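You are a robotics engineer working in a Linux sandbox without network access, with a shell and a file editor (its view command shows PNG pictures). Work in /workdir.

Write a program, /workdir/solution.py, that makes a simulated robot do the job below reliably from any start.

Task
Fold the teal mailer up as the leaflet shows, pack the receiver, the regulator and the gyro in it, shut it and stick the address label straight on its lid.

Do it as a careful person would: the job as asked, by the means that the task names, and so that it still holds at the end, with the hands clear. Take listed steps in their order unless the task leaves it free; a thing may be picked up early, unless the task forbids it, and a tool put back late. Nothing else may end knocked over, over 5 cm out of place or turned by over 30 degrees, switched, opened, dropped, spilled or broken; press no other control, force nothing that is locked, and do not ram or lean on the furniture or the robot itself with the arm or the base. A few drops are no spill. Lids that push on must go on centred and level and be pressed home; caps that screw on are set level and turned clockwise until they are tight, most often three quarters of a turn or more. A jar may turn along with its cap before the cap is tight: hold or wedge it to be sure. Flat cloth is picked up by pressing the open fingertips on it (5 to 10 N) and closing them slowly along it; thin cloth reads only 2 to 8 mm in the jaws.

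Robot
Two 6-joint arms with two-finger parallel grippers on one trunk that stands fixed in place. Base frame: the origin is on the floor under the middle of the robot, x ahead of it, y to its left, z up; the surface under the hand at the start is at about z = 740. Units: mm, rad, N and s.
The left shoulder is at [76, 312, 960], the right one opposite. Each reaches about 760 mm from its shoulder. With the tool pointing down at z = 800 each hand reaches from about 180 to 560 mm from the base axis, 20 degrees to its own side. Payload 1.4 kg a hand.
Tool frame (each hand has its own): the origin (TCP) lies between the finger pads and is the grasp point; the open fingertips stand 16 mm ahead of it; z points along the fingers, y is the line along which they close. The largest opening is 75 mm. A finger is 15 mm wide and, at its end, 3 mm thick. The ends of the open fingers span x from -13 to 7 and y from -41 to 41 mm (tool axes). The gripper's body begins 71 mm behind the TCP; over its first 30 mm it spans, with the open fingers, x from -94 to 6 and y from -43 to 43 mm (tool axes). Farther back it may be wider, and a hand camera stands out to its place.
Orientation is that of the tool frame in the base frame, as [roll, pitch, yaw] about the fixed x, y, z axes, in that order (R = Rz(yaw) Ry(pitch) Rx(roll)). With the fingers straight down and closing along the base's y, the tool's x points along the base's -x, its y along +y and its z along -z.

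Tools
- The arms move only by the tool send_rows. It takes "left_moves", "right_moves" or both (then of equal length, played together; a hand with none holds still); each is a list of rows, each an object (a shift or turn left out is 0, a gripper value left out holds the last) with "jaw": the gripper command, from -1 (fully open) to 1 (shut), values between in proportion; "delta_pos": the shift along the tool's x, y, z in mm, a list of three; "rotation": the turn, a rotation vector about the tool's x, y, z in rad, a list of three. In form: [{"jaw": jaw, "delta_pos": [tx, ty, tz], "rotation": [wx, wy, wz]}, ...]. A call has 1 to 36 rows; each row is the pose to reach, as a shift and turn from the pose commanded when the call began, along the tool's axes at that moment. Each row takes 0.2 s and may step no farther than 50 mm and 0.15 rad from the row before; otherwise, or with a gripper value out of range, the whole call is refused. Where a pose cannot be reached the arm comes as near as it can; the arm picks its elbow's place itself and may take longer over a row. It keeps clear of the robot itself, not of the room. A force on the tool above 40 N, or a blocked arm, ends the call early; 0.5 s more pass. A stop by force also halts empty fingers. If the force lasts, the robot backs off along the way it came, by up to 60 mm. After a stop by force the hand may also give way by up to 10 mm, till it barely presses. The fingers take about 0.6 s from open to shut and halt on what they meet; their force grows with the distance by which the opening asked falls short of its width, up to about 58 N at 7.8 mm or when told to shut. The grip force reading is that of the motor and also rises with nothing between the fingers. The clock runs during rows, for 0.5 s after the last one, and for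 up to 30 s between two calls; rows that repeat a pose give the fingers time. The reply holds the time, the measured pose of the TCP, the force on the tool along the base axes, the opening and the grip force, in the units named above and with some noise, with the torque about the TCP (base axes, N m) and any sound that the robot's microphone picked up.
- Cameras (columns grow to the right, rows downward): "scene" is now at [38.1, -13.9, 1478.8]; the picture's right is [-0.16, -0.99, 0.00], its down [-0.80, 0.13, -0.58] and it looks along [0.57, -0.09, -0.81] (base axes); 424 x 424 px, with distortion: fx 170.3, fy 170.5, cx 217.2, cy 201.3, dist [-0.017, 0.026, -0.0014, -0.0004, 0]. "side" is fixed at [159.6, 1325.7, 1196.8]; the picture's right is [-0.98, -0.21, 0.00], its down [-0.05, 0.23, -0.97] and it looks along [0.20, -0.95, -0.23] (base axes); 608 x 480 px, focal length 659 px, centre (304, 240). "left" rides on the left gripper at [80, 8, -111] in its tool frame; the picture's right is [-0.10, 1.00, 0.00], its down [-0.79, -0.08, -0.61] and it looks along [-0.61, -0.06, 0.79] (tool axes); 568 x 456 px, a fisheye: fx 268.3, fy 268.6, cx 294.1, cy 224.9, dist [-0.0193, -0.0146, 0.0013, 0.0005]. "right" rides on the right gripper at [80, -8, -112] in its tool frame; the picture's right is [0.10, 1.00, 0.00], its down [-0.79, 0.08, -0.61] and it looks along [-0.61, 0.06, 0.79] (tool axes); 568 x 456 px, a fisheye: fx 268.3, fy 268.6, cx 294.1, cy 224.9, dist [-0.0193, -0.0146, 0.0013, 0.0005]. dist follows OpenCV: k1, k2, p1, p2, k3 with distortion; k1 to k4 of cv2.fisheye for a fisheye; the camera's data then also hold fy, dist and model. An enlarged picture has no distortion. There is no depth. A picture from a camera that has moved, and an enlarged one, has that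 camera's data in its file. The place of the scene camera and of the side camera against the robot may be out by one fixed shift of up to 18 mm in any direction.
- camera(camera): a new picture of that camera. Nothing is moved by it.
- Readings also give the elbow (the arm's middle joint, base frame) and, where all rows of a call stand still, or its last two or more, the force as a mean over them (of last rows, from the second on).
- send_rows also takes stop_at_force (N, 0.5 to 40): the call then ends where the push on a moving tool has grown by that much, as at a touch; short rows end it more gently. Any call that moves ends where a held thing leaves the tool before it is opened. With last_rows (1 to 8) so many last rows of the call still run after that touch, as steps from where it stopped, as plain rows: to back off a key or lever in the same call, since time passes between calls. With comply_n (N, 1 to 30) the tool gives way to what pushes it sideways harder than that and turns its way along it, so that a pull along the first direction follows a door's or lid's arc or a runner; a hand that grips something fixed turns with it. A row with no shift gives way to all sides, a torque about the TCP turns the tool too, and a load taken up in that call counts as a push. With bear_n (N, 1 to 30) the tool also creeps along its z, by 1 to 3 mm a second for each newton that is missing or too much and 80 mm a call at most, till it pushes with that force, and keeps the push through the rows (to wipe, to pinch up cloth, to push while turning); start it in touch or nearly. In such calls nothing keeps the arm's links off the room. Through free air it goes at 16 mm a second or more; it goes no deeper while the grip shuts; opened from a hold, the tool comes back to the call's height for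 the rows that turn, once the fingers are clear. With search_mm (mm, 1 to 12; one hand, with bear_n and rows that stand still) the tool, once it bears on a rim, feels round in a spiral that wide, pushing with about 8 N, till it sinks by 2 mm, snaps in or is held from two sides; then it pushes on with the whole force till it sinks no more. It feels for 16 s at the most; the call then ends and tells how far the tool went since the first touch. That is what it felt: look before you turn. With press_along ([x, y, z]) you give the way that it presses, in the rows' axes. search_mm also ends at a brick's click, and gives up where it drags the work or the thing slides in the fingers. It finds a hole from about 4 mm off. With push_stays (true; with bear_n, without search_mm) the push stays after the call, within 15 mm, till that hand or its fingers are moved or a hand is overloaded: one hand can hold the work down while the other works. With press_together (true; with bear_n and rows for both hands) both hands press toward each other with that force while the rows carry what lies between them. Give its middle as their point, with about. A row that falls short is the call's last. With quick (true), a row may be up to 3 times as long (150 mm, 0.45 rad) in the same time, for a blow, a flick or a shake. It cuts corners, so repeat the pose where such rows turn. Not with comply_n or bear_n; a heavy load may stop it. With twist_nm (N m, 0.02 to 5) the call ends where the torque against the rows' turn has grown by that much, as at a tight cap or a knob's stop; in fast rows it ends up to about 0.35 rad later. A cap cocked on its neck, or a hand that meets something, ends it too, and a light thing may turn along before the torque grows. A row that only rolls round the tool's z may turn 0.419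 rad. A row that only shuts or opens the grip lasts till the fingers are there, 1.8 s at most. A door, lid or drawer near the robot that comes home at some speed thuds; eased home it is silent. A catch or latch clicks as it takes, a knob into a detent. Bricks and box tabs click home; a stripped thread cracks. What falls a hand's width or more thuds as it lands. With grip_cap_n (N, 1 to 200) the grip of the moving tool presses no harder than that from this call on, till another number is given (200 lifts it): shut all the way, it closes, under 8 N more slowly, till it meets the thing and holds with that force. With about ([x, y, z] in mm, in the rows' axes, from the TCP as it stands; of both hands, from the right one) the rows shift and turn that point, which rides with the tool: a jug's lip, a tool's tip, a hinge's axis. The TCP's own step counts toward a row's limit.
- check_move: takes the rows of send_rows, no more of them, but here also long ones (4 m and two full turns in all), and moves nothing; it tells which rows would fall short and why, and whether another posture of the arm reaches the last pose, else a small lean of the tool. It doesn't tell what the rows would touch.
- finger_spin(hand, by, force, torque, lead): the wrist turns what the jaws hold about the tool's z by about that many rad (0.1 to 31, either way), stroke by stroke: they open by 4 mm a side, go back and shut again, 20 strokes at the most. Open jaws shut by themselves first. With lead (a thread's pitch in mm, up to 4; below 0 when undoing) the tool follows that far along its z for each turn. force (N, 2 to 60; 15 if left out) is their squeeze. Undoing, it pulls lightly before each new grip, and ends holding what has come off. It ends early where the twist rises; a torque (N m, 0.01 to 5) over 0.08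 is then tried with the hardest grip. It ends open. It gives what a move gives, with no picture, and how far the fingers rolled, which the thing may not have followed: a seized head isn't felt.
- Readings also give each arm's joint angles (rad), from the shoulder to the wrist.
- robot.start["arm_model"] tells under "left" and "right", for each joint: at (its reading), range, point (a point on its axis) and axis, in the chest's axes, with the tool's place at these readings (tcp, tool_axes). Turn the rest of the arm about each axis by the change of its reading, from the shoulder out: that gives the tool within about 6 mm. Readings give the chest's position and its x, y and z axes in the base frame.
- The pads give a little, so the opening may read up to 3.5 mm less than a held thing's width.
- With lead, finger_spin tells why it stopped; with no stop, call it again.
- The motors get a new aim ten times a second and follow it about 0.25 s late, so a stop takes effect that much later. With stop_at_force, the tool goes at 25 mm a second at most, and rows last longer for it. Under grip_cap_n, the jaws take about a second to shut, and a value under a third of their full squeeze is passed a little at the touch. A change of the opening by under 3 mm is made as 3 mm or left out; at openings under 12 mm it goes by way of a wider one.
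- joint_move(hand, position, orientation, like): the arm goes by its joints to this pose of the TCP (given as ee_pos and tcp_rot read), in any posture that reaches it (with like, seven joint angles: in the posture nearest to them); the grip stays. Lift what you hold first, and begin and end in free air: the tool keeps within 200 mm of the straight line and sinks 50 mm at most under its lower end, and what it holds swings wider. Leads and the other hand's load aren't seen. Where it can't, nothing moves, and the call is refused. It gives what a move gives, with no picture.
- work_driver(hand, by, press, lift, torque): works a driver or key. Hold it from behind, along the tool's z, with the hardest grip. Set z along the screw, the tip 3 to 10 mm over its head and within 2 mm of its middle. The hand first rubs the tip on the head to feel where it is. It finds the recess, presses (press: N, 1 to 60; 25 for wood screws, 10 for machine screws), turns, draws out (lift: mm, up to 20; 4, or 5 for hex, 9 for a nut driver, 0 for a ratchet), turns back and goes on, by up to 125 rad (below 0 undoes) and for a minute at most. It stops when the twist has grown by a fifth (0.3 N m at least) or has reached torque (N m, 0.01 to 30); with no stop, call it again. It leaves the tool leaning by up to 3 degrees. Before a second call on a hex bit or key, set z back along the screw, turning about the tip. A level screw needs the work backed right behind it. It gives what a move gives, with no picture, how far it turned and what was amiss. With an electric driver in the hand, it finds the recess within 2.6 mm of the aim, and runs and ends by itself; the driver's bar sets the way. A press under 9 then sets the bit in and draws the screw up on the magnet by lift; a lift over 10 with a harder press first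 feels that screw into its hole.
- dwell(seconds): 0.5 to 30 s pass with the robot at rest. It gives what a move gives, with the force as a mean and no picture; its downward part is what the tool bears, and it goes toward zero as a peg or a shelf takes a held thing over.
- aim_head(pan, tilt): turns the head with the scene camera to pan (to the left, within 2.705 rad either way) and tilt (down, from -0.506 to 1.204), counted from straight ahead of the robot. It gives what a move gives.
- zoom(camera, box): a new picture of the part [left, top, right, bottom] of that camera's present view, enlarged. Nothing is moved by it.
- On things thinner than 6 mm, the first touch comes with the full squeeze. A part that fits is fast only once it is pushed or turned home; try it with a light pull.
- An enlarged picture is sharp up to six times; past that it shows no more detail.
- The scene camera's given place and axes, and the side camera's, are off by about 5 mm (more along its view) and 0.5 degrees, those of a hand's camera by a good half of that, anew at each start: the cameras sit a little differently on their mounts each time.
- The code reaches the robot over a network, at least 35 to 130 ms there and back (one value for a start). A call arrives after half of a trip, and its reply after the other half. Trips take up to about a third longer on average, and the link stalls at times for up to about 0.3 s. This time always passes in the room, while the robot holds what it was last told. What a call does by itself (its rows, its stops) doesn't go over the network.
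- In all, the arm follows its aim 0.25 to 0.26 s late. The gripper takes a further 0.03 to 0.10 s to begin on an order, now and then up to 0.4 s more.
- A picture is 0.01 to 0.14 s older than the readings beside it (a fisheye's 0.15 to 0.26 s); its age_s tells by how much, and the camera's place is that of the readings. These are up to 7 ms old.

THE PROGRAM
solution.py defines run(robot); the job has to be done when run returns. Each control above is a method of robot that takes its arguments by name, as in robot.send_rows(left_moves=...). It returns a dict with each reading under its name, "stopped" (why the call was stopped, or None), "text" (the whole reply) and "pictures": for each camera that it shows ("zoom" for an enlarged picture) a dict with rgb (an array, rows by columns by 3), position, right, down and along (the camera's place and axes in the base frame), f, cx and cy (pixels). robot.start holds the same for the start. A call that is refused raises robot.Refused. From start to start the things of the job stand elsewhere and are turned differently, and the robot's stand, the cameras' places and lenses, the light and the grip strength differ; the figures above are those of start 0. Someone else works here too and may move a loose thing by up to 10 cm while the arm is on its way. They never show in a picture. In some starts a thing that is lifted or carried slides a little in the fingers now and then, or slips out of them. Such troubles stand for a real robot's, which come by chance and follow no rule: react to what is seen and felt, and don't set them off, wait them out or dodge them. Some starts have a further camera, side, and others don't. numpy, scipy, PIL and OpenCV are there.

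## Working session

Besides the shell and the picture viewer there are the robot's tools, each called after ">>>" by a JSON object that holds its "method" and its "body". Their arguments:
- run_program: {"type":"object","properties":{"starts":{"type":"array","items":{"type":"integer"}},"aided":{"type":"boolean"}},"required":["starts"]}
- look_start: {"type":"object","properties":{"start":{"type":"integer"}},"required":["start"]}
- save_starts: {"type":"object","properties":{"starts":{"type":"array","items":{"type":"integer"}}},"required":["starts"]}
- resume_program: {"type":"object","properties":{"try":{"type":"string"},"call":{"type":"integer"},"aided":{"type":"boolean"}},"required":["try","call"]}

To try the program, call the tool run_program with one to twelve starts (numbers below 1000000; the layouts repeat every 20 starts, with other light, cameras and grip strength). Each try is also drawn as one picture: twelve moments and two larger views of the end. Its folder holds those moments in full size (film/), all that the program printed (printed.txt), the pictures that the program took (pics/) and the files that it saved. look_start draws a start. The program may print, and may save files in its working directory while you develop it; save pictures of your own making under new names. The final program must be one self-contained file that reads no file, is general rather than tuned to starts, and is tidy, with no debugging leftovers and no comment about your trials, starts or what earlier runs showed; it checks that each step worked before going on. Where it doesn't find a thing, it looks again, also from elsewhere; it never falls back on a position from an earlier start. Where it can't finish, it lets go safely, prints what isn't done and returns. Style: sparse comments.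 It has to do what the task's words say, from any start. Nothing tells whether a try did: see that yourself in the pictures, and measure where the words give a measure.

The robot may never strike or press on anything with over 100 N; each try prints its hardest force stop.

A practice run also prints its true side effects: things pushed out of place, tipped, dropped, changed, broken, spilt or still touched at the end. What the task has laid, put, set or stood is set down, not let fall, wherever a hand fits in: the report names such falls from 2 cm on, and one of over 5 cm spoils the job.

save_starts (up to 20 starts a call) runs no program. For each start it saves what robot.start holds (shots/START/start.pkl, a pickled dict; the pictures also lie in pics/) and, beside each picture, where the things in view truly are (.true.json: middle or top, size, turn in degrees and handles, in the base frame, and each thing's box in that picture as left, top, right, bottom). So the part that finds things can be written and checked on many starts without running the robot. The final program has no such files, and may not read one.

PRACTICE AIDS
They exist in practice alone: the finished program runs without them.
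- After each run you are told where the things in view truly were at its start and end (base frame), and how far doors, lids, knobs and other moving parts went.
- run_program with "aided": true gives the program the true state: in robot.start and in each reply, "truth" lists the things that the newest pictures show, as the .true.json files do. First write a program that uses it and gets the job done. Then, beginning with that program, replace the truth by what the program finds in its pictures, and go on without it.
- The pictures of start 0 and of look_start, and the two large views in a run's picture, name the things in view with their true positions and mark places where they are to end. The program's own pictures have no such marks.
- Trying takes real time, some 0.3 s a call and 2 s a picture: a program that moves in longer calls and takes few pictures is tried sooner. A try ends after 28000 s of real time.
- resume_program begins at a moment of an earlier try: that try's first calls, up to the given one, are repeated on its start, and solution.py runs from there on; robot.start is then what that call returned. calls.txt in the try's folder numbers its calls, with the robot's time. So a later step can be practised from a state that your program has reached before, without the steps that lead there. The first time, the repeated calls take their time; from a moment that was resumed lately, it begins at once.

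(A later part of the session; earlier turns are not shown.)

```bash
cd /workdir && ls && ls dev && cat dev/core.py && cat dev/devlib.py && cat mk mont
```

```text
dev
dump.py
dump2.py
mk
mont
pics
runs
shots
solution.py
start0
cal.py
core.py
devlib.py
e1.py
e2.py
e3.py
e4.py
lib0.py
mkcal.py
ortho.py
pnp.pkl
pnp.py
t1.py
t2.py
t3.py
t4.py
t5.py
import numpy as np
import cv2
from scipy.ndimage import map_coordinates
from scipy.optimize import least_squares
from scipy.spatial.transform import Rotation

HANDS = ('right', 'left')
SIGN = {'right': 1, 'left': -1}
TABLE = 740.0
TIP = np.array([0.0, 0.0, 16.0])


def V(*v):
    return np.array(v, float)


def unit(v):
    v = np.asarray(v, float)
    return v / np.linalg.norm(v, axis=-1, keepdims=True)


def rx(a):
    c, s = np.cos(a), np.sin(a)
    return np.array([[1, 0, 0], [0, c, -s], [0, s, c]])


def ry(a):
    c, s = np.cos(a), np.sin(a)
    return np.array([[c, 0, s], [0, 1, 0], [-s, 0, c]])


def rz(a):
    c, s = np.cos(a), np.sin(a)
    return np.array([[c, -s, 0], [s, c, 0], [0, 0, 1]])


def turn(w):
    return cv2.Rodrigues(np.array(w, float))[0]


def turn_of(R):
    return Rotation.from_matrix(R).as_rotvec()


def ori(z, x):
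    """The tool's axes, from where its fingers point and the side its camera is on."""
    z = unit(z)
    x = unit(np.asarray(x, float) - z * np.dot(x, z))
    return np.stack([x, np.cross(z, x), z], 1)


def cosd(a):
    return np.cos(np.radians(a))


def sind(a):
    return np.sin(np.radians(a))


# ---------------------------------------------------------------- arms

class Arm:
    """Kinematics of one arm, and the map between its readings and its true pose."""
    UPPER, FORE, BEND, WRIST, FLANGE = 264.0, 252.4, 0.24, 74.0, V(44, 0, 166.3)
    LOW = V(-2.583, -1.535, 0.30, -1.535, 0.035, -2.059)
    HIGH = V(3.019, 2.059, 3.054, 1.535, 3.106, 2.059)
    FRICTION = np.radians([0.2, 0.7, 0.42, 0.28, 0.42, 0.38])
    STIFF = V(80, 80, 80, 11, 11, 11) * 1000
    # joint offsets, base shift, base tilt, camera shift, camera turn
    SPREAD = np.r_[[0.04] * 6, [4.0] * 3, [0.006] * 3, [3.0] * 3, [0.004] * 3]

    def __init__(self, hand):
        self.hand, self.sign = hand, SIGN[hand]
        self.root = V(60, -300 * self.sign, 960)
        self.cal = np.zeros(18)
        self.slack = np.zeros(6)
        self.trim = np.zeros(6)
        self.push = np.zeros(3)
        self.sent = self.goal = self.drive = self.q = None

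    def fk(self, q, links=False):
        R = rz(self.sign * q[0])
        shoulder = self.root + R[:, 0] * 20
        elbow = shoulder + R @ V(np.sin(q[1]), 0, np.cos(q[1])) * self.UPPER
        a = q[1] + q[2] - self.BEND
        wrist = elbow + R @ V(np.sin(a), 0, np.cos(a)) * self.FORE
        R = R @ ry(q[1] + q[2] + q[3])
        hub, motor = wrist + R[:, 2] * self.WRIST, R[:, 0]
        R = R @ rx(self.sign * (q[4] - np.pi / 2)) @ rz(self.sign * q[5])
        p = hub + R @ self.FLANGE
        return (p, R, shoulder, elbow, wrist, hub, motor) if links else (p, R)

    def ik(self, p, R):
        """Joint angles for a pose, and how far they stay from their ends (rad)."""
        w = p - R @ self.FLANGE - self.root
        yaw = np.arctan2(w[1], w[0])
        Q = rz(-yaw) @ R
        pitch = np.arctan2(Q[0, 2], Q[2, 2]) % (2 * np.pi)
        Q = ry(-pitch) @ Q
        swing = np.arctan2(-Q[1, 2], Q[2, 2])
        Q = rx(-swing) @ Q
        u = np.hypot(w[0], w[1]) - 20 - self.WRIST * np.sin(pitch)
        v = w[2] - self.WRIST * np.cos(pitch)
        c = (u * u + v * v - self.UPPER ** 2 - self.FORE ** 2) / (2 * self.UPPER * self.FORE)
        e = np.arccos(np.clip(c, -1, 1))
        lift = np.arctan2(u, v) - np.arctan2(self.FORE * np.sin(e), self.UPPER + self.FORE * np.cos(e))
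        q = V(self.sign * yaw, lift, e + self.BEND, pitch - lift - e - self.BEND,
              np.pi / 2 + self.sign * swing, self.sign * np.arctan2(Q[1, 0], Q[0, 0]))
        return q, min((q - self.LOW).min(), (self.HIGH - q).min()) - max(c - 1, 0) * 2

    def jacobian(self, q):
        """How the fingertips move with each joint."""
        p, R, shoulder, elbow, wrist, hub, motor = self.fk(q, True)
        across = rz(self.sign * q[0])[:, 1]
        axes = np.array([V(0, 0, self.sign), across, across, across, motor * self.sign, R[:, 2] * self.sign])
        return np.cross(axes, p + R @ TIP - np.array([self.root, shoulder, elbow, wrist, hub, hub])).T

    def true(self, q, cal=None):
        cal = self.cal if cal is None else cal
        p, R = self.fk(q + cal[:6])
        B = turn(cal[9:12])
        return self.root + cal[6:9] + B @ (p - self.root), B @ R

    def solve(self, p, R):
        """The readings at which the tool truly has this pose."""
        B = turn(self.cal[9:12])
        q, _ = self.ik(self.root + B.T @ (p - self.root - self.cal[6:9]), B.T @ R)
        q = q - self.cal[:6]
        return q, min((q - self.LOW).min(), (self.HIGH - q).min())


def project(cam, P):
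    d = (np.asarray(P, float) - cam['p']) @ cam['R']
    x, y, z = d[..., 0], d[..., 1], d[..., 2]
    k = cam['dist']
    if cam['fisheye']:
        r = np.hypot(x, y) + 1e-9
        t = np.arctan2(r, z)
        s = np.minimum(t, 1.5) ** 2
        t = t * (1 + s * (k[0] + s * (k[1] + s * (k[2] + s * k[3]))))
        x, y = x * t / r, y * t / r
    else:
        z = np.maximum(z, 1e-3)
        x, y = x / z, y / z
        if k is not None:
            s = np.minimum(x * x + y * y, 4)
            g = 1 + s * (k[0] + s * (k[1] + s * k[4]))
            x, y = (x * g + 2 * k[2] * x * y + k[3] * (s + 2 * x * x),
                    y * g + k[2] * (s + 2 * y * y) + 2 * k[3] * x * y)
    return np.stack([cam['cx'] + cam['f'] * x, cam['cy'] + cam['fy'] * y], -1)


def camera_of(pic):
    R = Rotation.from_matrix(np.stack([pic['right'], pic['down'], pic['along']], 1)).as_matrix()
    return dict(rgb=np.asarray(pic['rgb']), p=V(*pic['position']), R=R, f=pic['f'], fy=pic.get('fy', pic['f']),
                cx=pic['cx'], cy=pic['cy'], dist=pic.get('dist'), fisheye=pic.get('model') == 'fisheye')


class Motion:
    """Moves both hands along paths of true poses."""

    def __init__(self, robot):
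        self.robot = robot
        self.arm = {h: Arm(h) for h in HANDS}
        self.note(robot.start)
        for h in HANDS:
            self.resync(h)

    def note(self, reply):
        if 'left_ee_pos' in reply:
            self.reply = reply
            for h, arm in self.arm.items():
                arm.read = (V(*reply[h + '_ee_pos']), Rotation.from_euler('xyz', reply[h + '_tcp_rot']).as_matrix())
                arm.q = arm.ik(*arm.read)[0]
        return reply

    def call(self, name, **args):
        return self.note(getattr(self.robot, name)(**args))

    def resync(self, h):
        arm = self.arm[h]
        arm.sent, arm.goal, arm.drive = arm.read, arm.q, arm.q
        arm.slack, arm.trim, arm.push = np.zeros(6), np.zeros(6), np.zeros(3)

    def pose(self, h):
        """True pose of the fingertips."""
        p, R = self.arm[h].true(self.arm[h].q)
        return p + R @ TIP, R

    def aim(self, h):
        p, R = self.arm[h].true(self.arm[h].goal)
        return p + R @ TIP, R

    def width(self, h):
        return self.reply[h + '_gripper_width']

    def move(self, paths, speed=200.0, rate=0.6, **extra):
        """paths: for each hand a list of (fingertip place, axes, jaw, force); None keeps a value."""
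        at = {h: (*self.aim(h), self.arm[h].push) for h in paths}
        steps = {h: [] for h in paths}
        for k in range(max(len(w) for w in paths.values())):
            legs, n = {}, 1
            for h, way in paths.items():
                p, R, jaw, F = (*way[min(k, len(way) - 1)], None, None, None)[:4]
                p, R, F = (old if new is None else np.asarray(new, float) for old, new in zip(at[h], (p, R, F)))
                spin = turn_of(at[h][1].T @ R)
                legs[h] = (p, R, F, spin, jaw)
                n = max(n, np.linalg.norm(p - at[h][0]) / (0.2 * speed), np.linalg.norm(spin) / (0.2 * rate),
                        np.linalg.norm(F - at[h][2]) / 2)
            n = int(np.ceil(n - 1e-6))
            for h, (p, R, F, spin, jaw) in legs.items():
                p0, R0, F0 = at[h]
                for t in np.arange(1, n + 1) / n:
                    Q = R0 @ turn(spin * t)
                    q, _ = self.arm[h].solve(p0 + (p - p0) * t - Q @ TIP, Q)
                    steps[h].append((q, jaw, F0 + (F - F0) * t))
                at[h] = (p, R, F)
        return self.play(steps, **extra)

    def play(self, steps, **extra):
        total = len(next(iter(steps.values())))
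        for first in range(0, total, 36):
            args, ends = {}, {}
            for h, seq in steps.items():
                arm, rows = self.arm[h], []
                p0, R0 = arm.sent
                for q, jaw, force in seq[first:first + 36]:
                    drive = q + arm.jacobian(q).T @ force / arm.STIFF
                    arm.slack = np.clip(arm.slack + (drive - arm.drive) / 0.004, -1, 1)
                    arm.goal, arm.drive, arm.push = q, drive, force
                    p, R = ends[h] = arm.fk(np.clip(drive + arm.slack * arm.FRICTION + arm.trim,
                                                    arm.LOW + 0.003, arm.HIGH - 0.003))
                    rows.append({'delta_pos': (R0.T @ (p - p0)).tolist(), 'rotation': turn_of(R0.T @ R).tolist()})
                    if jaw is not None:
                        rows[-1]['jaw'] = float(jaw)
                args[h + '_moves'] = rows
            reply = self.call('send_rows', **args, **extra)
            for h in steps:
                self.arm[h].sent = ends[h]
            short = [h for h in steps if f'{h} hand out of reach' in reply['text']]
            if reply['stopped'] or short:
                for h in steps:
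                    self.resync(h)
                return False
        return True


import pickle, base64
np.set_printoptions(precision=1, suppress=True, linewidth=200)
SHORT = {'front wall':'F','back wall':'B','lid':'L','right outer wall':'Ro','right wall top':'Rt','right inner wall':'Ri','left outer wall':'Lo','left wall top':'Lt','left inner wall':'Li','right front ear':'Rfe','left front ear':'Lfe','right back ear':'Rbe','left back ear':'Lbe','right lid wing':'Rw','left lid wing':'Lw'}
def W(p=None, R=None, jaw=None, F=None): return (p, R, jaw, F)
class Dev(Motion):
    def __init__(s, robot):
        s.log = []; s.T = {}; s.n = 0
        super().__init__(robot)
        if STATE:
            st = pickle.loads(base64.b64decode(STATE))
            for h in HANDS: s.arm[h].__dict__.update(st['arm'][h])
            s.O, s.M, s.cams, s.n = st['O'], st['M'], st['cams'], st['n']
        else:
            s.frame(); s.cams = {k: camera_of(v) for k, v in robot.start['pictures'].items()}
            for c in s.cams.values(): c.pop('rgb')
            key = tuple(s.T['teal mailer']['centre'][:2])
            for h in HANDS:
                if key in CAL: s.arm[h].cal = V(*CAL[key][h])
    def mark(s):
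        pickle.dump(dict(arm={h: s.arm[h].__dict__ for h in HANDS}, O=s.O, M=s.M, cams=s.cams, n=s.n), open(f'state{s.n}.pkl', 'wb')); print('MARK', s.n)
    def note(s, r):
        for t in r.get('truth', []): s.T[t['name'].replace('teal mailer ', '')] = t
        return super().note(r)
    def call(s, name, **k):
        r = super().call(name, **k); s.n += 1; s.log.append((name, k, r))
        e = ' | '.join(l for l in r['text'].split('\n') if not l.startswith(('left_', 'right_', 'clock', 'chest', 'head', 'left joints allow', 'right joints allow', 'stops so far')))
        if e and name not in ('zoom', 'camera'): print(f'[{s.n}]  !', e[:250])
        return r
    def frame(s):
        m = s.T['teal mailer']; s.O = V(m['centre'][0], m['centre'][1], 740); s.M = rz(np.radians(m['yaw']))
    def go(s, speed=200., rate=0.6, extra={}, **paths):
        P = {}
        for k, way in paths.items():
            way = way if isinstance(way, list) else [way]
            P[{'r': 'right', 'l': 'left'}[k]] = [(None if w[0] is None else s.O+s.M@V(*w[0]), None if len(w) < 2 or w[1] is None else s.M@w[1], w[2] if len(w) > 2 else None, s.M@V(*w[3]) if len(w) > 3 and w[3] is not None else None) for w in way]
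        return s.move(P, speed, rate, **extra)
    def tip(s, h): return s.M.T@(s.pose(h)[0]-s.O)
    def st(s, hs='', tag=''):
        tr = {t['name'].replace('teal mailer ', ''): t for t in s.reply.get('truth', [])}
        m = tr.get('teal mailer')
        mm = '' if m is None else f"box{(s.M.T@(V(*m['centre'])-s.O)).round().astype(int)} {m['yaw']-np.degrees(np.arctan2(s.M[1,0], s.M[0,0])):.0f} t{m['tilt']}"
        o = ''
        for k in hs:
            h = {'r': 'right', 'l': 'left'}[k]
            o += f" {k}{s.tip(h).round().astype(int)} d{(s.M.T@(s.aim(h)[0]-s.pose(h)[0])).round().astype(int)} F{(s.M.T@V(*s.reply[h+'_force'])).round().astype(int)}"
        print(f'[{s.n}]', tag, o, mm, ' '.join(f"{SHORT.get(n, n)}={t['now']:.0f}" for n, t in tr.items() if 'now' in t and abs(t['now']) > 1.5))
    def lk(s, cam, P, half):
        c = s.cams[cam]; u = project(c, s.O+s.M@V(*P)); half *= c['f']/np.linalg.norm(s.O+s.M@V(*P)-c['p'])
        return s.call('zoom', camera=cam, box=[float(u[0]-half), float(u[1]-half), float(u[0]+half), float(u[1]+half)])
    def cam(s, c): return s.call('camera', camera=c)
    def save(s): s.mark(); pickle.dump(s.log, open('log.pkl', 'wb'))
#!/bin/bash
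# mk exp.py [run call]
cd /workdir; { cat dev/core.py dev/cal.py; if [ -n "$2" ]; then echo "STATE = '$(base64 -w0 runs/$(printf %03d $2)_*/state$3.pkl)'"; else echo "STATE = None"; fi; cat dev/devlib.py $1; } > solution.py
#!/usr/bin/env python3
import sys,glob
from PIL import Image, ImageDraw
# mont run cols size n1 n2 ...   (numbers of pics, or all)
run=sorted(glob.glob(f'/workdir/runs/{int(sys.argv[1]):03d}_*'))[0] if sys.argv[1].isdigit() else sys.argv[1]
cols=int(sys.argv[2]); W=int(sys.argv[3]); fs=[]
for a in sys.argv[4:] or ['all']:
    if a=='all': fs+=[f for f in sorted(glob.glob(run+'/pics/*.png')) if '/000_' not in f]
    elif '-' in a and a.replace('-','').isdigit():
        lo,hi=map(int,a.split('-'))
        for n in range(lo,hi+1): fs+=sorted(glob.glob(run+f'/pics/{n:03d}_*.png'))
    elif a.isdigit(): fs+=sorted(glob.glob(run+f'/pics/{int(a):03d}_*.png'))
    else: fs+=sorted(glob.glob(run+'/'+a))
ims=[Image.open(f).convert('RGB') for f in fs]
ims=[m.resize((W,int(m.size[1]*W/m.size[0])),Image.LANCZOS) for m in ims]
H=max(m.size[1] for m in ims); rows=(len(ims)+cols-1)//cols
o=Image.new('RGB',(W*min(cols,len(ims)),H*rows))
for i,(m,f) in enumerate(zip(ims,fs)):
    ImageDraw.Draw(m).text((3,3),f.split('/')[-1][:-4],fill=(255,0,0)); o.paste(m,((i%cols)*W,(i//cols)*H))
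o.save('/workdir/pics/a.png'); print(o.size,len(ims))
```

```bash
cd /workdir && cat dev/pnp.py && cat dev/e3.py && cat dev/cal.py && cat dev/mkcal.py && cat dev/e4.py
```

```text
import sys; sys.path.insert(0,'/workdir/dev')
from lib0 import *
from scipy.ndimage import map_coordinates
HALF=[(0,285),(58,285),(67,282.5),(74.5,275),(77,266),(77,228.4),(82.7,228.4),(82.7,221.7),(135.4,203),(135.4,167.8),(122,144.6),(108.5,131),(95,124),(83,121.5),None,
      (90.3,117.5),(117.4,115.4),(142.2,101.5),(142.2,63.5),(138.6,60),None,(142,56.8),(156.9,56.8),(156.9,53.3),(224,50.7),(224,40),None,(224,17),(224,-17),None,(224,-40),(224,-50.7),(156.9,-53.3),(156.9,-56.8),(142,-56.8),None,
      (138.6,-60),(142.2,-63.5),(142.2,-101.5),(117.4,-115.4),(90.3,-117.5),(90.3,-119.3),(12,-119.3),None,
      (84.4,18),(89.2,18),(89.2,41.4),(84.4,41.4),(84.4,18),None,(84.4,-41.4),(89.2,-41.4),(89.2,-18),(84.4,-18),(84.4,-41.4)]
def samples(step=5):
    P=[];N=[];I=[]
    for i,(a,b) in enumerate(zip(HALF,HALF[1:])):
        if a is None or b is None: continue
        a,b=A(*a),A(*b); L=np.linalg.norm(b-a); t=(b-a)/L
        if L<6: continue
        n=int(np.ceil((L-3)/step))
        for k in range(n):
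            p=a+t*(1.5+(L-3)*(k+.5)/n)
            for s in (1,-1): P.append([s*p[0],p[1],3]); N.append([-s*t[1],t[0],0]); I.append(i)
    return np.array(P),np.array(N),np.array(I)
PS,NS,IS=samples()
def teal(rgb):
    f=cv2.GaussianBlur(rgb.astype(np.float32),(0,0),0.7)
    return (f[...,1]*.6+f[...,2]*.4-f[...,0]), f.mean(-1)
def moved(c,x,about):
    R=Rot.from_rotvec(x[3:]).as_matrix(); d=dict(c)
    d['position']=about+R@(np.array(c['position'])-about)+x[:3]
    for k in('right','down','along'): d[k]=R@np.array(c[k])
    return d
def fit(c,O,M,about,draw=False):
    t,v=teal(c['rgb']); P=O+PS@M.T; N=NS@M.T
    x=np.zeros(6); H,W=t.shape
    for rng in (30,30,24,18,12,8,5,3,3,2.5):
        cc=moved(c,x,about)
        Q=P.copy(); facing=((cc['position']-P)*N).sum(1)>0; Q[facing,2]-=3
        u=project(cc,Q); n=project(cc,Q+N*.5)-u
        tt=project(cc,Q+np.cross(N,[0,0,1])*.5)-u; tt/=np.linalg.norm(tt,axis=1)[:,None]
        m=np.stack([-tt[:,1],tt[:,0]],1); m*=np.sign((m*n).sum(1))[:,None]
        s=np.arange(-rng-3,rng+3.01,.5)
        g=u[:,None]+s[None,:,None]*m[:,None]
        T=map_coordinates(t,[g[...,1]-.5,g[...,0]-.5],order=1,cval=np.nan); V=map_coordinates(v,[g[...,1]-.5,g[...,0]-.5],order=1,cval=0)
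        inn=T[:,:-12]; out=T[:,12:]; vout=V[:,12:]
        warm=-T*0+V
        step=(T[:,4:-8]-T[:,8:-4])
        ok=(inn>12)&(out<-3)&(vout>35)
        thin=(IS>=len(HALF)-11)
        ok[thin]=((inn>12)&(np.minimum(T[:,8:-4],T[:,10:-2])<0)&(V[:,9:-3]>35))[thin]
        sc=np.where(ok,np.nan_to_num(step),0)*(1-.4*np.abs(s[6:-6])/rng)
        k=sc.argmax(1); good=sc.max(1)>6; d=s[6:-6][k]
        if rng>6: good&=~thin
        J=np.stack([((project(moved(c,x+e,about),Q)-u)*m).sum(1)/e.sum() for e in np.diag([.1,.1,.1,1e-3,1e-3,1e-3])],1)
        dx=np.zeros(6); pr=np.array([1/10]*3+[1/.08]*3)
        for it in range(6):
            r=d-J@dx; w=good/(1+(r/(rng/3))**2)/(rng/3)**2
            dx=np.linalg.solve(J.T@(J*w[:,None])+np.diag(pr**2),J.T@(w*d)-pr**2*x)
        x=x+dx
    cov=np.linalg.inv(J.T@(J*w[:,None])+np.diag(pr**2))
    cc=moved(c,x,about)
    return x,cc,good,r,np.sqrt(np.diag(cov)),project(cc,Q),np.linalg.norm(Q-cc['position'],axis=1)
def blank(st):
    import json,glob
    L={'front wall':(0,-87.9),'back wall':(0,87.9),'right outer wall':(124.9,0),'left outer wall':(-124.9,0),'right front ear':(114.9,-86.7),'left front ear':(-114.9,-86.7),'right back ear':(114.9,86.7),'left back ear':(-114.9,86.7),'right inner wall':(194.1,0),'left inner wall':(-194.1,0),'right wall top':(159.8,0),'left wall top':(-159.8,0),'teal mailer':(0,0)}
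    a=np.array([L[n] for n in st if n in L]); b=np.array([st[n]['centre'][:2] for n in st if n in L])
    U,_,Vt=np.linalg.svd((b-b.mean(0)).T@(a-a.mean(0))); R=U@Vt; M=np.eye(3); M[:2,:2]=R
    return np.r_[b.mean(0)-R@a.mean(0),740],M
if __name__=='__main__':
    res={}
    for run in sys.argv[1:]:
        L=pickle.load(open(f'/workdir/runs/{run}/log.pkl','rb')); T={}
        for n,k,r in L:
            for t in r.get('truth',[]): T[t['name'].replace('teal mailer ','')]=t
        O,M=blank(T); ims=[]; res[run]=[]; E=[]
        for n,k,r in L:
            if 'left_ee_pos' in r: last=r
            if n!='camera': continue
            h=k['camera']; c=r['pictures'][h]; p=A(*last[h+'_ee_pos']); R=Rot.from_euler('xyz',last[h+'_tcp_rot']).as_matrix()
            x,cc,good,rr,sd,u,dist=fit(c,O,M,p)
            print(h[0],p,'dp',x[:3],'dR',np.degrees(x[3:]),'tool',R.T@x[:3],np.degrees(R.T@x[3:]),good.sum(),f'{np.std(rr[good]):.2f}',sd[:3].round(1))
            res[run].append((h,np.array(last[h+'_joint angles']),p,R,x,sd))
            E+= [(i,e*dd/268) for i,e,dd in zip(IS[good],rr[good],dist[good])]
            im=c['rgb'].copy()
            for q,g in zip(u,good): cv2.circle(im,(int(q[0]),int(q[1])),2,(255,0,0) if g else (255,255,0),-1)
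            ims.append(cv2.resize(im,(270,216),interpolation=cv2.INTER_AREA))
        E=np.array(E); print({HALF[int(i)]:round(np.median(E[E[:,0]==i,1]),1) for i in np.unique(E[:,0])})
    pickle.dump(res,open('/workdir/dev/pnp.pkl','wb'))
    cv2.imwrite('/workdir/pics/a.png',np.vstack([np.hstack(ims[i:i+7]) for i in range(0,28,7)])[...,::-1])
def run(robot):
    b = Dev(robot)
    VL = ori((0.3,0,-0.87),(0,-1,0))
    VR = ori((0,0,-1),(1,0,0))
    b.go(r=((75,-135,150),VR,1), l=((-70,35,150),VL,1))
    b.go(r=((75,-127,12),), l=((-70,35,15),))
    b.go(r=((75,-127,-1),), l=((-70,35,2),), speed=10); b.st('rl')
    b.go(l=W(F=(0,0,-12))); b.st('rl')
    def arc(a, r, d=5): return ((75,-56.5-r*cosd(a)-d*sind(a), 1.5+r*sind(a)-d*cosd(a)),)
    b.go(r=W((75,-116,-1)), speed=5); b.st('r')
    b.go(r=W((75,-116,1)), speed=2); b.st('r')
    b.go(r=W((75,-122,0),F=(0,1,0)), speed=20); b.st('r')
    b.go(r=W(F=(0,2,0)), speed=5); b.st('r')
    b.go(r=W(F=(0,4,0)), speed=5); b.st('r')
    b.go(r=W(F=(0,4,1)), speed=5); b.st('r')
    b.go(r=W(F=(0,4,2)), speed=5); b.st('r')
    b.go(r=W((75,-122,6)), speed=5); b.st('r')
    b.go(r=W((75,-120,14)), speed=5); b.st('r')
    b.mark()
    for a in (25,35,45,60):
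        b.go(r=W(arc(a,62,2)[0],F=(0,4*cosd(a)+2*sind(a),2*cosd(a)-4*sind(a))), speed=20); b.st('r', a)
    b.go(r=W(arc(60,55)[0],F=(0,0,0)), speed=20); b.st('r', a)
    b.go(r=[arc(45,55), arc(30,58)], speed=40); b.st('r', 'rel')
    for a in (90,):
        b.go(r=[arc(a-30,50),arc(a-15,50),arc(a,50)], speed=40); b.st('r', a)
    b.lk('side', (0,0,30), 150)
    b.go(r=[arc(70,55), arc(50,60), arc(30,60)], speed=40); b.st('r', 'rel')
    b.call('dwell', seconds=10); b.st('r', 'dwell')
    b.go(r=[arc(a,50) for a in (50,70,90,105,120,135)], speed=40); b.st('r', 135)
    b.lk('side', (0,0,30), 150)
    b.go(r=[arc(110,55), arc(80,60), arc(40,60)], speed=40); b.st('r', 'rel')
    b.call('dwell', seconds=10); b.st('r', 'dwell')
    b.go(r=[arc(a,50) for a in (50,70,90,105,120,135,150,165)], speed=40); b.st('r', 165)
    b.lk('side', (0,0,30), 150)
    b.go(r=[arc(140,55), arc(110,60), arc(80,60), arc(50,60)], speed=40); b.st('r', 'rel')
    b.call('dwell', seconds=10); b.st('r', 'dwell')
    b.call('dwell', seconds=30); b.st('r', 'dwell')
    b.lk('side', (0,0,30), 150)
    b.save()
CAL = {(411.0, -11.0): {'right': [0.0008, 0.01148, 0.00837, -0.03124, 0.00302, -0.01464, -4.59955, 0.11589, -0.26241, 0.00281, -0.01384, 2e-05, 1.34242, 0.73727, -2.49785, 0.00238, -0.00402, -0.0002], 'left': [-0.00039, 0.01224, 0.00276, -0.0532, 0.00367, 0.02911, -12.75252, 1.85851, -0.01804, -0.0022, -0.01505, 1e-05, -0.51115, 0.9101, 3.50931, -0.00337, 0.00496, -0.00036]}, (311.0, -14.0): {'right': [0.00931, 0.00351, 0.0086, 0.05354, 0.03232, 0.00409, 14.34997, 2.37398, -4.30891, 0.00384, -0.01067, 0.00021, -1.09736, 4.05773, -1.59504, 0.0054, -0.00078, -0.00028], 'left': [-0.00404, 0.01447, 0.01053, 0.00871, -0.02895, 0.07699, 5.99885, 6.58538, -1.35213, 0.00122, -0.019, 9e-05, -3.37281, -0.90681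, -2.31684, 0.00171, -0.00273, -0.0007]}}
import sys,pickle; sys.path.insert(0,'/workdir/dev')
from core import *
np.set_printoptions(precision=1,suppress=True,linewidth=200)
res=pickle.load(open('/workdir/dev/pnp.pkl','rb')); CAL={}
for run,D in res.items():
    st=pickle.load(open(f'/workdir/shots/{run.split("start")[1]}/start.pkl','rb'))
    key={'12':(411.,-11.),'18':(311.,-14.)}[run.split("start")[1]]; CAL[key]={}
    for h in HANDS:
        a=Arm(h); E=[d for d in D if d[0]==h]
        def f(x):
            r=[x/a.SPREAD]
            for _,q,p,R,e,sd in E:
                tp,tR=a.true(a.ik(p,R)[0],x)
                r.append((tp+tR@x[12:15]-p-e[:3])/.8); r.append(turn_of(tR@turn(x[15:])@(turn(e[3:])@R).T)/.003)
            return np.concatenate(r)
        o=least_squares(f,np.zeros(18),x_scale=a.SPREAD); x=o.x; CAL[key][h]=[round(float(v),5) for v in x]
        print(run,h,np.degrees(x[:6]),x[6:9],np.degrees(x[9:12]),x[12:15],np.degrees(x[15:]),o.fun[18:].std().round(2),np.sqrt(np.diag(np.linalg.inv(o.jac.T@o.jac)))[12:15])
open('/workdir/dev/cal.py','w').write(f'CAL = {CAL}\n')
def run(robot):
    b = begin(robot)
    for h, sg in (('right', 1), ('left', -1)):
        o = 'left' if sg == 1 else 'right'
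        b.go(o, (A(300, 330*sg, 960), DOWN, 1))
        for P, z, x in [((0,0,200),(0,0,-1),(0,-1,0)), ((0,0,100),(0,0,-1),(0,-1,0)), ((0,20,30),(0,0,-1),(0,-1,0)),
                        ((60,20,30),(0,0,-1),(1,-1,0)), ((60,20,30),(0,0,-1),(1,0,0)), ((60,20,30),(-0.6,0,-1),(1,0,0)), ((60,20,30),(-0.6,0,-1),(0,-1,0)),
                        ((60,20,40),(-1.5,0,-1),(0,-1,0)), ((60,60,30),(0,0.5,-1),(0,-1,0)), ((60,120,30),(-0.5,0.5,-1),(1,-1,0)), ((150,60,30),(0,0,-1),(0,-1,0)),
                        ((200,0,30),(0,0,-1),(0,-1,0)), ((0,20,30),(0,0,-1),(0,-1,0)), ((0,0,200),(0,0,-1),(0,-1,0))]:
            m = A(sg,1,1)
            b.go(h, (*b.W(A(*P)*m, ori(A(*z)*m, A(*x)*m)), 1), step=25)
            b.call('dwell', seconds=0.5)
            b.cam(h)
    save()
```

View /workdir/start0/pics/000_scene.png

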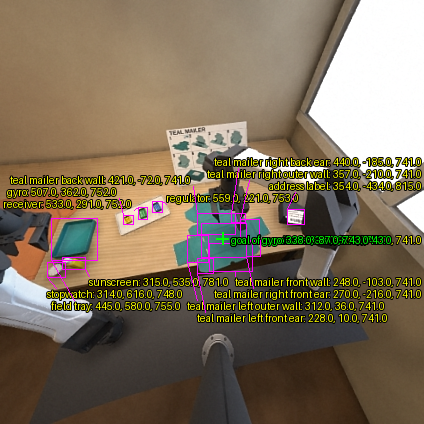

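```bash
cd /workdir && ls runs pics && ls runs/002*/pics | head -30 && cat dump.py && python3 dump.py | head -40
```

```text
pics:
a.png
b.png

runs:
002_start0
003_start7
004_start7
005_start0
006_start0
007_start12
008_start12
008_start18
009_start12
010_start12
011_start12
012_start12
013_start12
000_left.json
000_left.png
000_right.json
000_right.png
000_scene.json
000_scene.png
000_side.json
000_side.png
002_zoom.json
002_zoom.png
003_zoom.json
003_zoom.png
004_zoom.json
004_zoom.png
005_zoom.json
005_zoom.png
006_zoom.json
006_zoom.png
007_zoom.json
007_zoom.png
import pickle, json, glob, numpy as np
for s in range(20):
    st=pickle.load(open(f'shots/{s}/start.pkl','rb'))
    T={}
    for f in glob.glob(f'shots/{s}/pics/*.true.json'):
        for t in json.load(open(f))['things']: T[t['name']]=t
    print(s,'L',st['left_ee_pos'],'R',st['right_ee_pos'],st['head pan, tilt'],st['chest position'],{k:v['rgb'].shape[:2] for k,v in st['pictures'].items()})
    print('   ', '; '.join(f"{n} {[int(x) for x in t.get('centre',t.get('top'))]} {[int(x) for x in t['size']]} {int(t['yaw'])}" for n,t in T.items() if 'size' in t))
0 L [311.9, 537.5, 957.1] R [317.5, -105.8, 956.9] [-0.164, 0.949] [-0.0, 0.0, 960.0] {'scene': (424, 424), 'right': (456, 568), 'left': (456, 568), 'side': (480, 608)}
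    teal mailer [334, -87, 741] [186, 113, 3] -80; receiver [533, 291, 752] [56, 34, 16] 17; teal mailer inside [338, -87, 743] [142, 86] -80; regulator [559, 221, 753] [52, 32, 18] 24; gyro [507, 362, 752] [42, 30, 16] 26; address label [354, -434, 815] [85, 70, 0] -109; sunscreen [315, 535, 781] [40, 26, 82] -100; stopwatch [314, 616, 748] [52, 60, 17] -75; field tray [445, 580, 755] [170, 130, 30] 0
1 L [316.8, 327.8, 956.6] R [272.1, -27.9, 957.1] [-0.019, 1.201] [0.0, 0.0, 960.0] {'scene': (424, 424), 'right': (456, 568), 'left': (456, 568), 'side': (480, 608)}
    teal mailer [237, 4, 741] [186, 113, 3] -77; receiver [443, 393, 752] [56, 34, 16] 61; teal mailer inside [241, 5, 743] [142, 86] -77; regulator [510, 360, 753] [52, 32, 18] 68; gyro [376, 426, 752] [42, 30, 16] 70; address label [278, -338, 815] [85, 70, 0] -98; spares tray [443, 393, 746] [140, 250, 12] 64
2 L [224.0, 506.3, 996.1] R [268.6, -44.7, 957.5] [-0.086, 1.14] [0.2, 0.1, 959.9] {'scene': (424, 424), 'right': (456, 568), 'left': (456, 568), 'side': (480, 608)}
    teal mailer [294, -36, 741] [186, 113, 3] -70; receiver [483, 345, 752] [56, 34, 16] 46; teal mailer inside [298, -34, 743] [142, 86] -70; regulator [540, 296, 753] [52, 32, 18] 53; gyro [426, 394, 752] [42, 30, 16] 55; address label [249, -356, 815] [85, 70, 0] -93; sunscreen [215, 585, 781] [40, 26, 82] -100
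3 L [238.7, 599.1, 956.6] R [271.3, -32.3, 995.4] [-0.073, 1.059] [-0.1, -0.0, 960.0] {'scene': (424, 424), 'right': (456, 568), 'left': (456, 568), 'side': (480, 608)}
    teal mailer [259, 39, 741] [186, 113, 3] -109; receiver [484, 353, 752] [56, 34, 16] 71; teal mailer inside [263, 38, 743] [142, 86] -109; regulator [556, 332, 753] [52, 32, 18] 78; gyro [412, 373, 752] [42, 30, 16] 80; address label [272, -309, 815] [85, 70, 0] -116; sunscreen [215, 635, 781] [40, 26, 82] -100; stopwatch [214, 716, 748] [52, 60, 17] -75; field tray [345, 680, 755] [170, 130, 30] 0
4 L [304.0, 136.2, 957.3] R [313.6, -111.0, 957.6] [-0.19, 1.117] [-0.2, 0.1, 959.9] {'scene': (424, 424), 'right': (456, 568), 'left': (456, 568), 'side': (480, 608)}
    teal mailer [258, -112, 741] [186, 113, 3] -104; receiver [343, 270, 752] [56, 34, 16] -10; teal mailer inside [262, -113, 743] [142, 86] -104; regulator [335, 195, 753] [52, 32, 18] -3; gyro [351, 345, 752] [42, 30, 16] -1; address label [328, -466, 815] [85, 70, 0] -94; spares tray [343, 270, 746] [140, 250, 12] -7
5 L [261.8, 466.7, 956.4] R [314.8, -106.0, 981.7] [-0.295, 0.972] [0.0, -0.1, 960.1] {'scene': (424, 424), 'right': (456, 568), 'left': (456, 568), 'side': (480, 608)}
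    teal mailer [399, -82, 741] [186, 113, 3] -75; receiver [596, 251, 752] [56, 34, 16] -116; teal mailer inside [403, -81, 743] [142, 86] -75; regulator [527, 280, 753] [52, 32, 18] -109; gyro [665, 222, 752] [42, 30, 16] -107; address label [391, -485, 815] [85, 70, 0] -70; sunscreen [315, 485, 781] [40, 26, 82] -100; stopwatch [314, 566, 748] [52, 60, 17] -75; field tray [445, 530, 755] [170, 130, 30] 0
6 L [233.7, 492.4, 1017.1] R [317.9, -98.2, 957.6] [-0.204, 1.201] [0.1, -0.0, 959.9] {'scene': (424, 424), 'right': (456, 568), 'left': (456, 568), 'side': (480, 608)}
    teal mailer [279, -43, 741] [186, 113, 3] -100; receiver [565, 332, 752] [56, 34, 16] 102; teal mailer inside [282, -44, 743] [142, 86] -100; regulator [637, 352, 753] [52, 32, 18] 109; gyro [493, 312, 752] [42, 30, 16] 111; address label [318, -404, 815] [85, 70, 0] -58; sunscreen [265, 585, 781] [40, 26, 82] -100
7 L [317.1, 282.5, 957.4] R [296.9, -404.4, 953.3] [0.023, 1.176] [-0.0, 0.1, 959.9] {'scene': (424, 424), 'right': (456, 568), 'left': (456, 568), 'side': (480, 608)}
    teal mailer [263, -44, 741] [186, 113, 3] -102; receiver [308, 342, 752] [56, 34, 16] -145; teal mailer inside [267, -45, 743] [142, 86] -102; regulator [262, 402, 753] [52, 32, 18] -138; gyro [353, 283, 752] [42, 30, 16] -136; address label [251, -363, 815] [85, 70, 0] -91; label feeder [299, -363, 777] [120, 118, 75] -91; spares tray [308, 342, 746] [140, 250, 12] -142
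8 L [297.0, 258.7, 956.5] R [269.2, -50.3, 958.0] [-0.089, 1.185] [-0.1, 0.1, 959.9] {'scene': (424, 424), 'right': (456, 568), 'left': (456, 568), 'side': (480, 608)}
    teal mailer [263, 9, 741] [186, 113, 3] -109; receiver [463, 336, 752] [56, 34, 16] 171; teal mailer inside [267, 8, 743] [142, 86] -109; regulator [470, 411, 753] [52, 32, 18] 178; gyro [455, 262, 752] [42, 30, 16] -180; address label [327, -410, 815] [85, 70, 0] -106
9 L [352.3, 357.4, 957.0] R [271.3, -2.1, 957.4] [0.045, 0.979] [0.0, -0.1, 960.0] {'scene': (424, 424), 'right': (456, 568), 'left': (456, 568), 'side': (480, 608)}
    teal mailer [394, 142, 741] [186, 113, 3] -101; receiver [649, 411, 752] [56, 34, 16] -37; teal mailer inside [398, 141, 743] [142, 86] -101; regulator [607, 350, 753] [52, 32, 18] -30; gyro [691, 473, 752] [42, 30, 16] -28; address label [433, -299, 815] [85, 70, 0] -89
10 L [292.6, 562.0, 958.2] R [319.1, -95.0, 957.2] [-0.188, 1.087] [-0.0, 0.1, 960.1] {'scene': (424, 424), 'right': (456, 568), 'left': (456, 568), 'side': (480, 608)}
    teal mailer [356, -23, 741] [186, 113, 3] -76; receiver [542, 322, 752] [56, 34, 16] -159; teal mailer inside [360, -22, 743] [142, 86] -76; regulator [512, 390, 753] [52, 32, 18] -152; gyro [572, 253, 752] [42, 30, 16] -150; address label [371, -451, 815] [85, 70, 0] -122; sunscreen [315, 535, 781] [40, 26, 82] -100; stopwatch [314, 616, 748] [52, 60, 17] -75; field tray [445, 580, 755] [170, 130, 30] 0
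11 L [241.3, 597.5, 958.3] R [273.0, -4.1, 987.6] [-0.023, 0.976] [-0.2, 0.1, 960.0] {'scene': (424, 424), 'right': (456, 568), 'left': (456, 568), 'side': (480, 608)}
    teal mailer [333, 47, 741] [186, 113, 3] -114; receiver [554, 412, 752] [56, 34, 16] -102; teal mailer inside [337, 45, 743] [142, 86] -114; regulator [480, 424, 753] [52, 32, 18] -95; gyro [628, 400, 752] [42, 30, 16] -93; address label [359, -356, 815] [85, 70, 0] -70; sunscreen [265, 635, 781] [40, 26, 82] -100; stopwatch [264, 716, 748] [52, 60, 17] -75; field tray [395, 680, 755] [170, 130, 30] 0
12 L [279.9, 570.4, 957.2] R [288.8, -421.7, 954.3] [-0.035, 0.986] [-0.0, 0.0, 960.1] {'scene': (424, 424), 'right': (456, 568), 'left': (456, 568), 'side': (480, 608)}
    teal mailer [411, -11, 741] [186, 113, 3] -71; receiver [618, 360, 752] [56, 34, 16] -156; teal mailer inside [415, -10, 743] [142, 86] -71; regulator [584, 427, 753] [52, 32, 18] -149; gyro [652, 294, 752] [42, 30, 16] -147; address label [442, -373, 815] [85, 70, 0] -59; sunscreen [365, 585, 781] [40, 26, 82] -100; stopwatch [364, 666, 748] [52, 60, 17] -75; label feeder [483, -348, 777] [120, 118, 75] -59; field tray [495, 630, 755] [170, 130, 30] 0
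13 L [203.9, 510.6, 1023.7] R [271.6, -15.3, 957.9] [-0.03, 1.033] [-0.1, -0.1, 960.1] {'scene': (424, 424), 'right': (456, 568), 'left': (456, 568), 'side': (480, 608)}
    teal mailer [349, -32, 741] [186, 113, 3] -84; receiver [393, 412, 752] [56, 34, 16] 109; teal mailer inside [353, -32, 743] [142, 86] -84; regulator [462, 440, 753] [52, 32, 18] 116; gyro [323, 383, 752] [42, 30, 16] 118; address label [341, -354, 815] [85, 70, 0] -115; sunscreen [265, 635, 781] [40, 26, 82] -100
14 L [262.9, 462.7, 955.8] R [347.1, -185.6, 956.7] [-0.265, 1.112] [0.1, 0.1, 959.9] {'scene': (424, 424), 'right': (456, 568), 'left': (456, 568), 'side': (480, 608)}
    teal mailer [374, -110, 741] [186, 113, 3] -62; receiver [519, 252, 752] [56, 34, 16] -121; teal mailer inside [377, -108, 743] [142, 86] -62; regulator [453, 287, 753] [52, 32, 18] -114; gyro [586, 217, 752] [42, 30, 16] -112; address label [410, -433, 815] [85, 70, 0] -81; sunscreen [315, 535, 781] [40, 26, 82] -100; stopwatch [314, 616, 748] [52, 60, 17] -75
15 L [283.8, 327.3, 1018.0] R [272.0, -3.3, 957.5] [-0.002, 1.187] [0.1, 0.2, 960.0] {'scene': (424, 424), 'right': (456, 568), 'left': (456, 568), 'side': (480, 608)}
    teal mailer [257, -3, 741] [186, 113, 3] -98; receiver [355, 417, 752] [56, 34, 16] -84; teal mailer inside [261, -3, 743] [142, 86] -98; regulator [281, 406, 753] [52, 32, 18] -77; gyro [430, 428, 752] [42, 30, 16] -75; address label [252, -333, 815] [85, 70, 0] -98
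16 L [356.3, 172.7, 957.8] R [304.2, -134.9, 993.5] [-0.134, 1.182] [0.1, 0.1, 959.9] {'scene': (424, 424), 'right': (456, 568), 'left': (456, 568), 'side': (480, 608)}
    teal mailer [277, -100, 741] [186, 113, 3] -113; receiver [254, 297, 752] [56, 34, 16] 0; teal mailer inside [280, -101, 743] [142, 86] -113; regulator [258, 222, 753] [52, 32, 18] 7; gyro [250, 372, 752] [42, 30, 16] 9; address label [306, -448, 815] [85, 70, 0] -115; spares tray [254, 297, 746] [140, 250, 12] 3
17 L [255.9, 474.3, 1018.6] R [299.8, -145.4, 976.8] [-0.278, 0.983] [0.1, -0.0, 959.9] {'scene': (424, 424), 'right': (456, 568), 'left': (456, 568), 'side': (480, 608)}
    teal mailer [348, -40, 741] [186, 113, 3] -73; receiver [559, 240, 752] [56, 34, 16] -84; teal mailer inside [351, -39, 743] [142, 86] -73; regulator [485, 229, 753] [52, 32, 18] -77; gyro [633, 252, 752] [42, 30, 16] -75; address label [351, -458, 815] [85, 70, 0] -88; sunscreen [315, 535, 781] [40, 26, 82] -100; stopwatch [314, 616, 748] [52, 60, 17] -75
18 L [211.3, 513.2, 980.3] R [269.9, -46.9, 957.5] [0.01, 1.023] [0.1, -0.1, 960.0] {'scene': (424, 424), 'right': (456, 568), 'left': (456, 568), 'side': (480, 608)}
    teal mailer [311, -14, 741] [186, 113, 3] -72; receiver [422, 374, 752] [56, 34, 16] -10; teal mailer inside [315, -13, 743] [142, 86] -72; regulator [412, 300, 753] [52, 32, 18] -3; gyro [432, 449, 752] [42, 30, 16] -1; address label [358, -368, 815] [85, 70, 0] -70; sunscreen [265, 585, 781] [40, 26, 82] -100
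19 L [324.9, 309.9, 998.5] R [272.6, -19.1, 957.0] [0.04, 1.054] [-0.1, 0.1, 960.1] {'scene': (424, 424), 'right': (456, 568), 'left': (456, 568), 'side': (480, 608)}
    teal mailer [281, 49, 741] [186, 113, 3] -76; receiver [439, 394, 752] [56, 34, 16] 28; teal mailer inside [285, 50, 743] [142, 86] -76; regulator [477, 329, 753] [52, 32, 18] 35; gyro [400, 458, 752] [42, 30, 16] 37; address label [305, -338, 815] [85, 70, 0] -80
```

View /workdir/start0/pics/000_side.png

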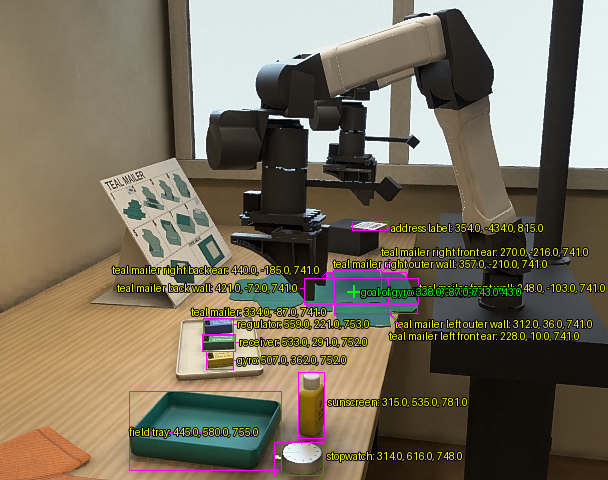

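```bash
cd /workdir && ./mont 2 3 500 all
```

```text
(1500, 1000) 6
```

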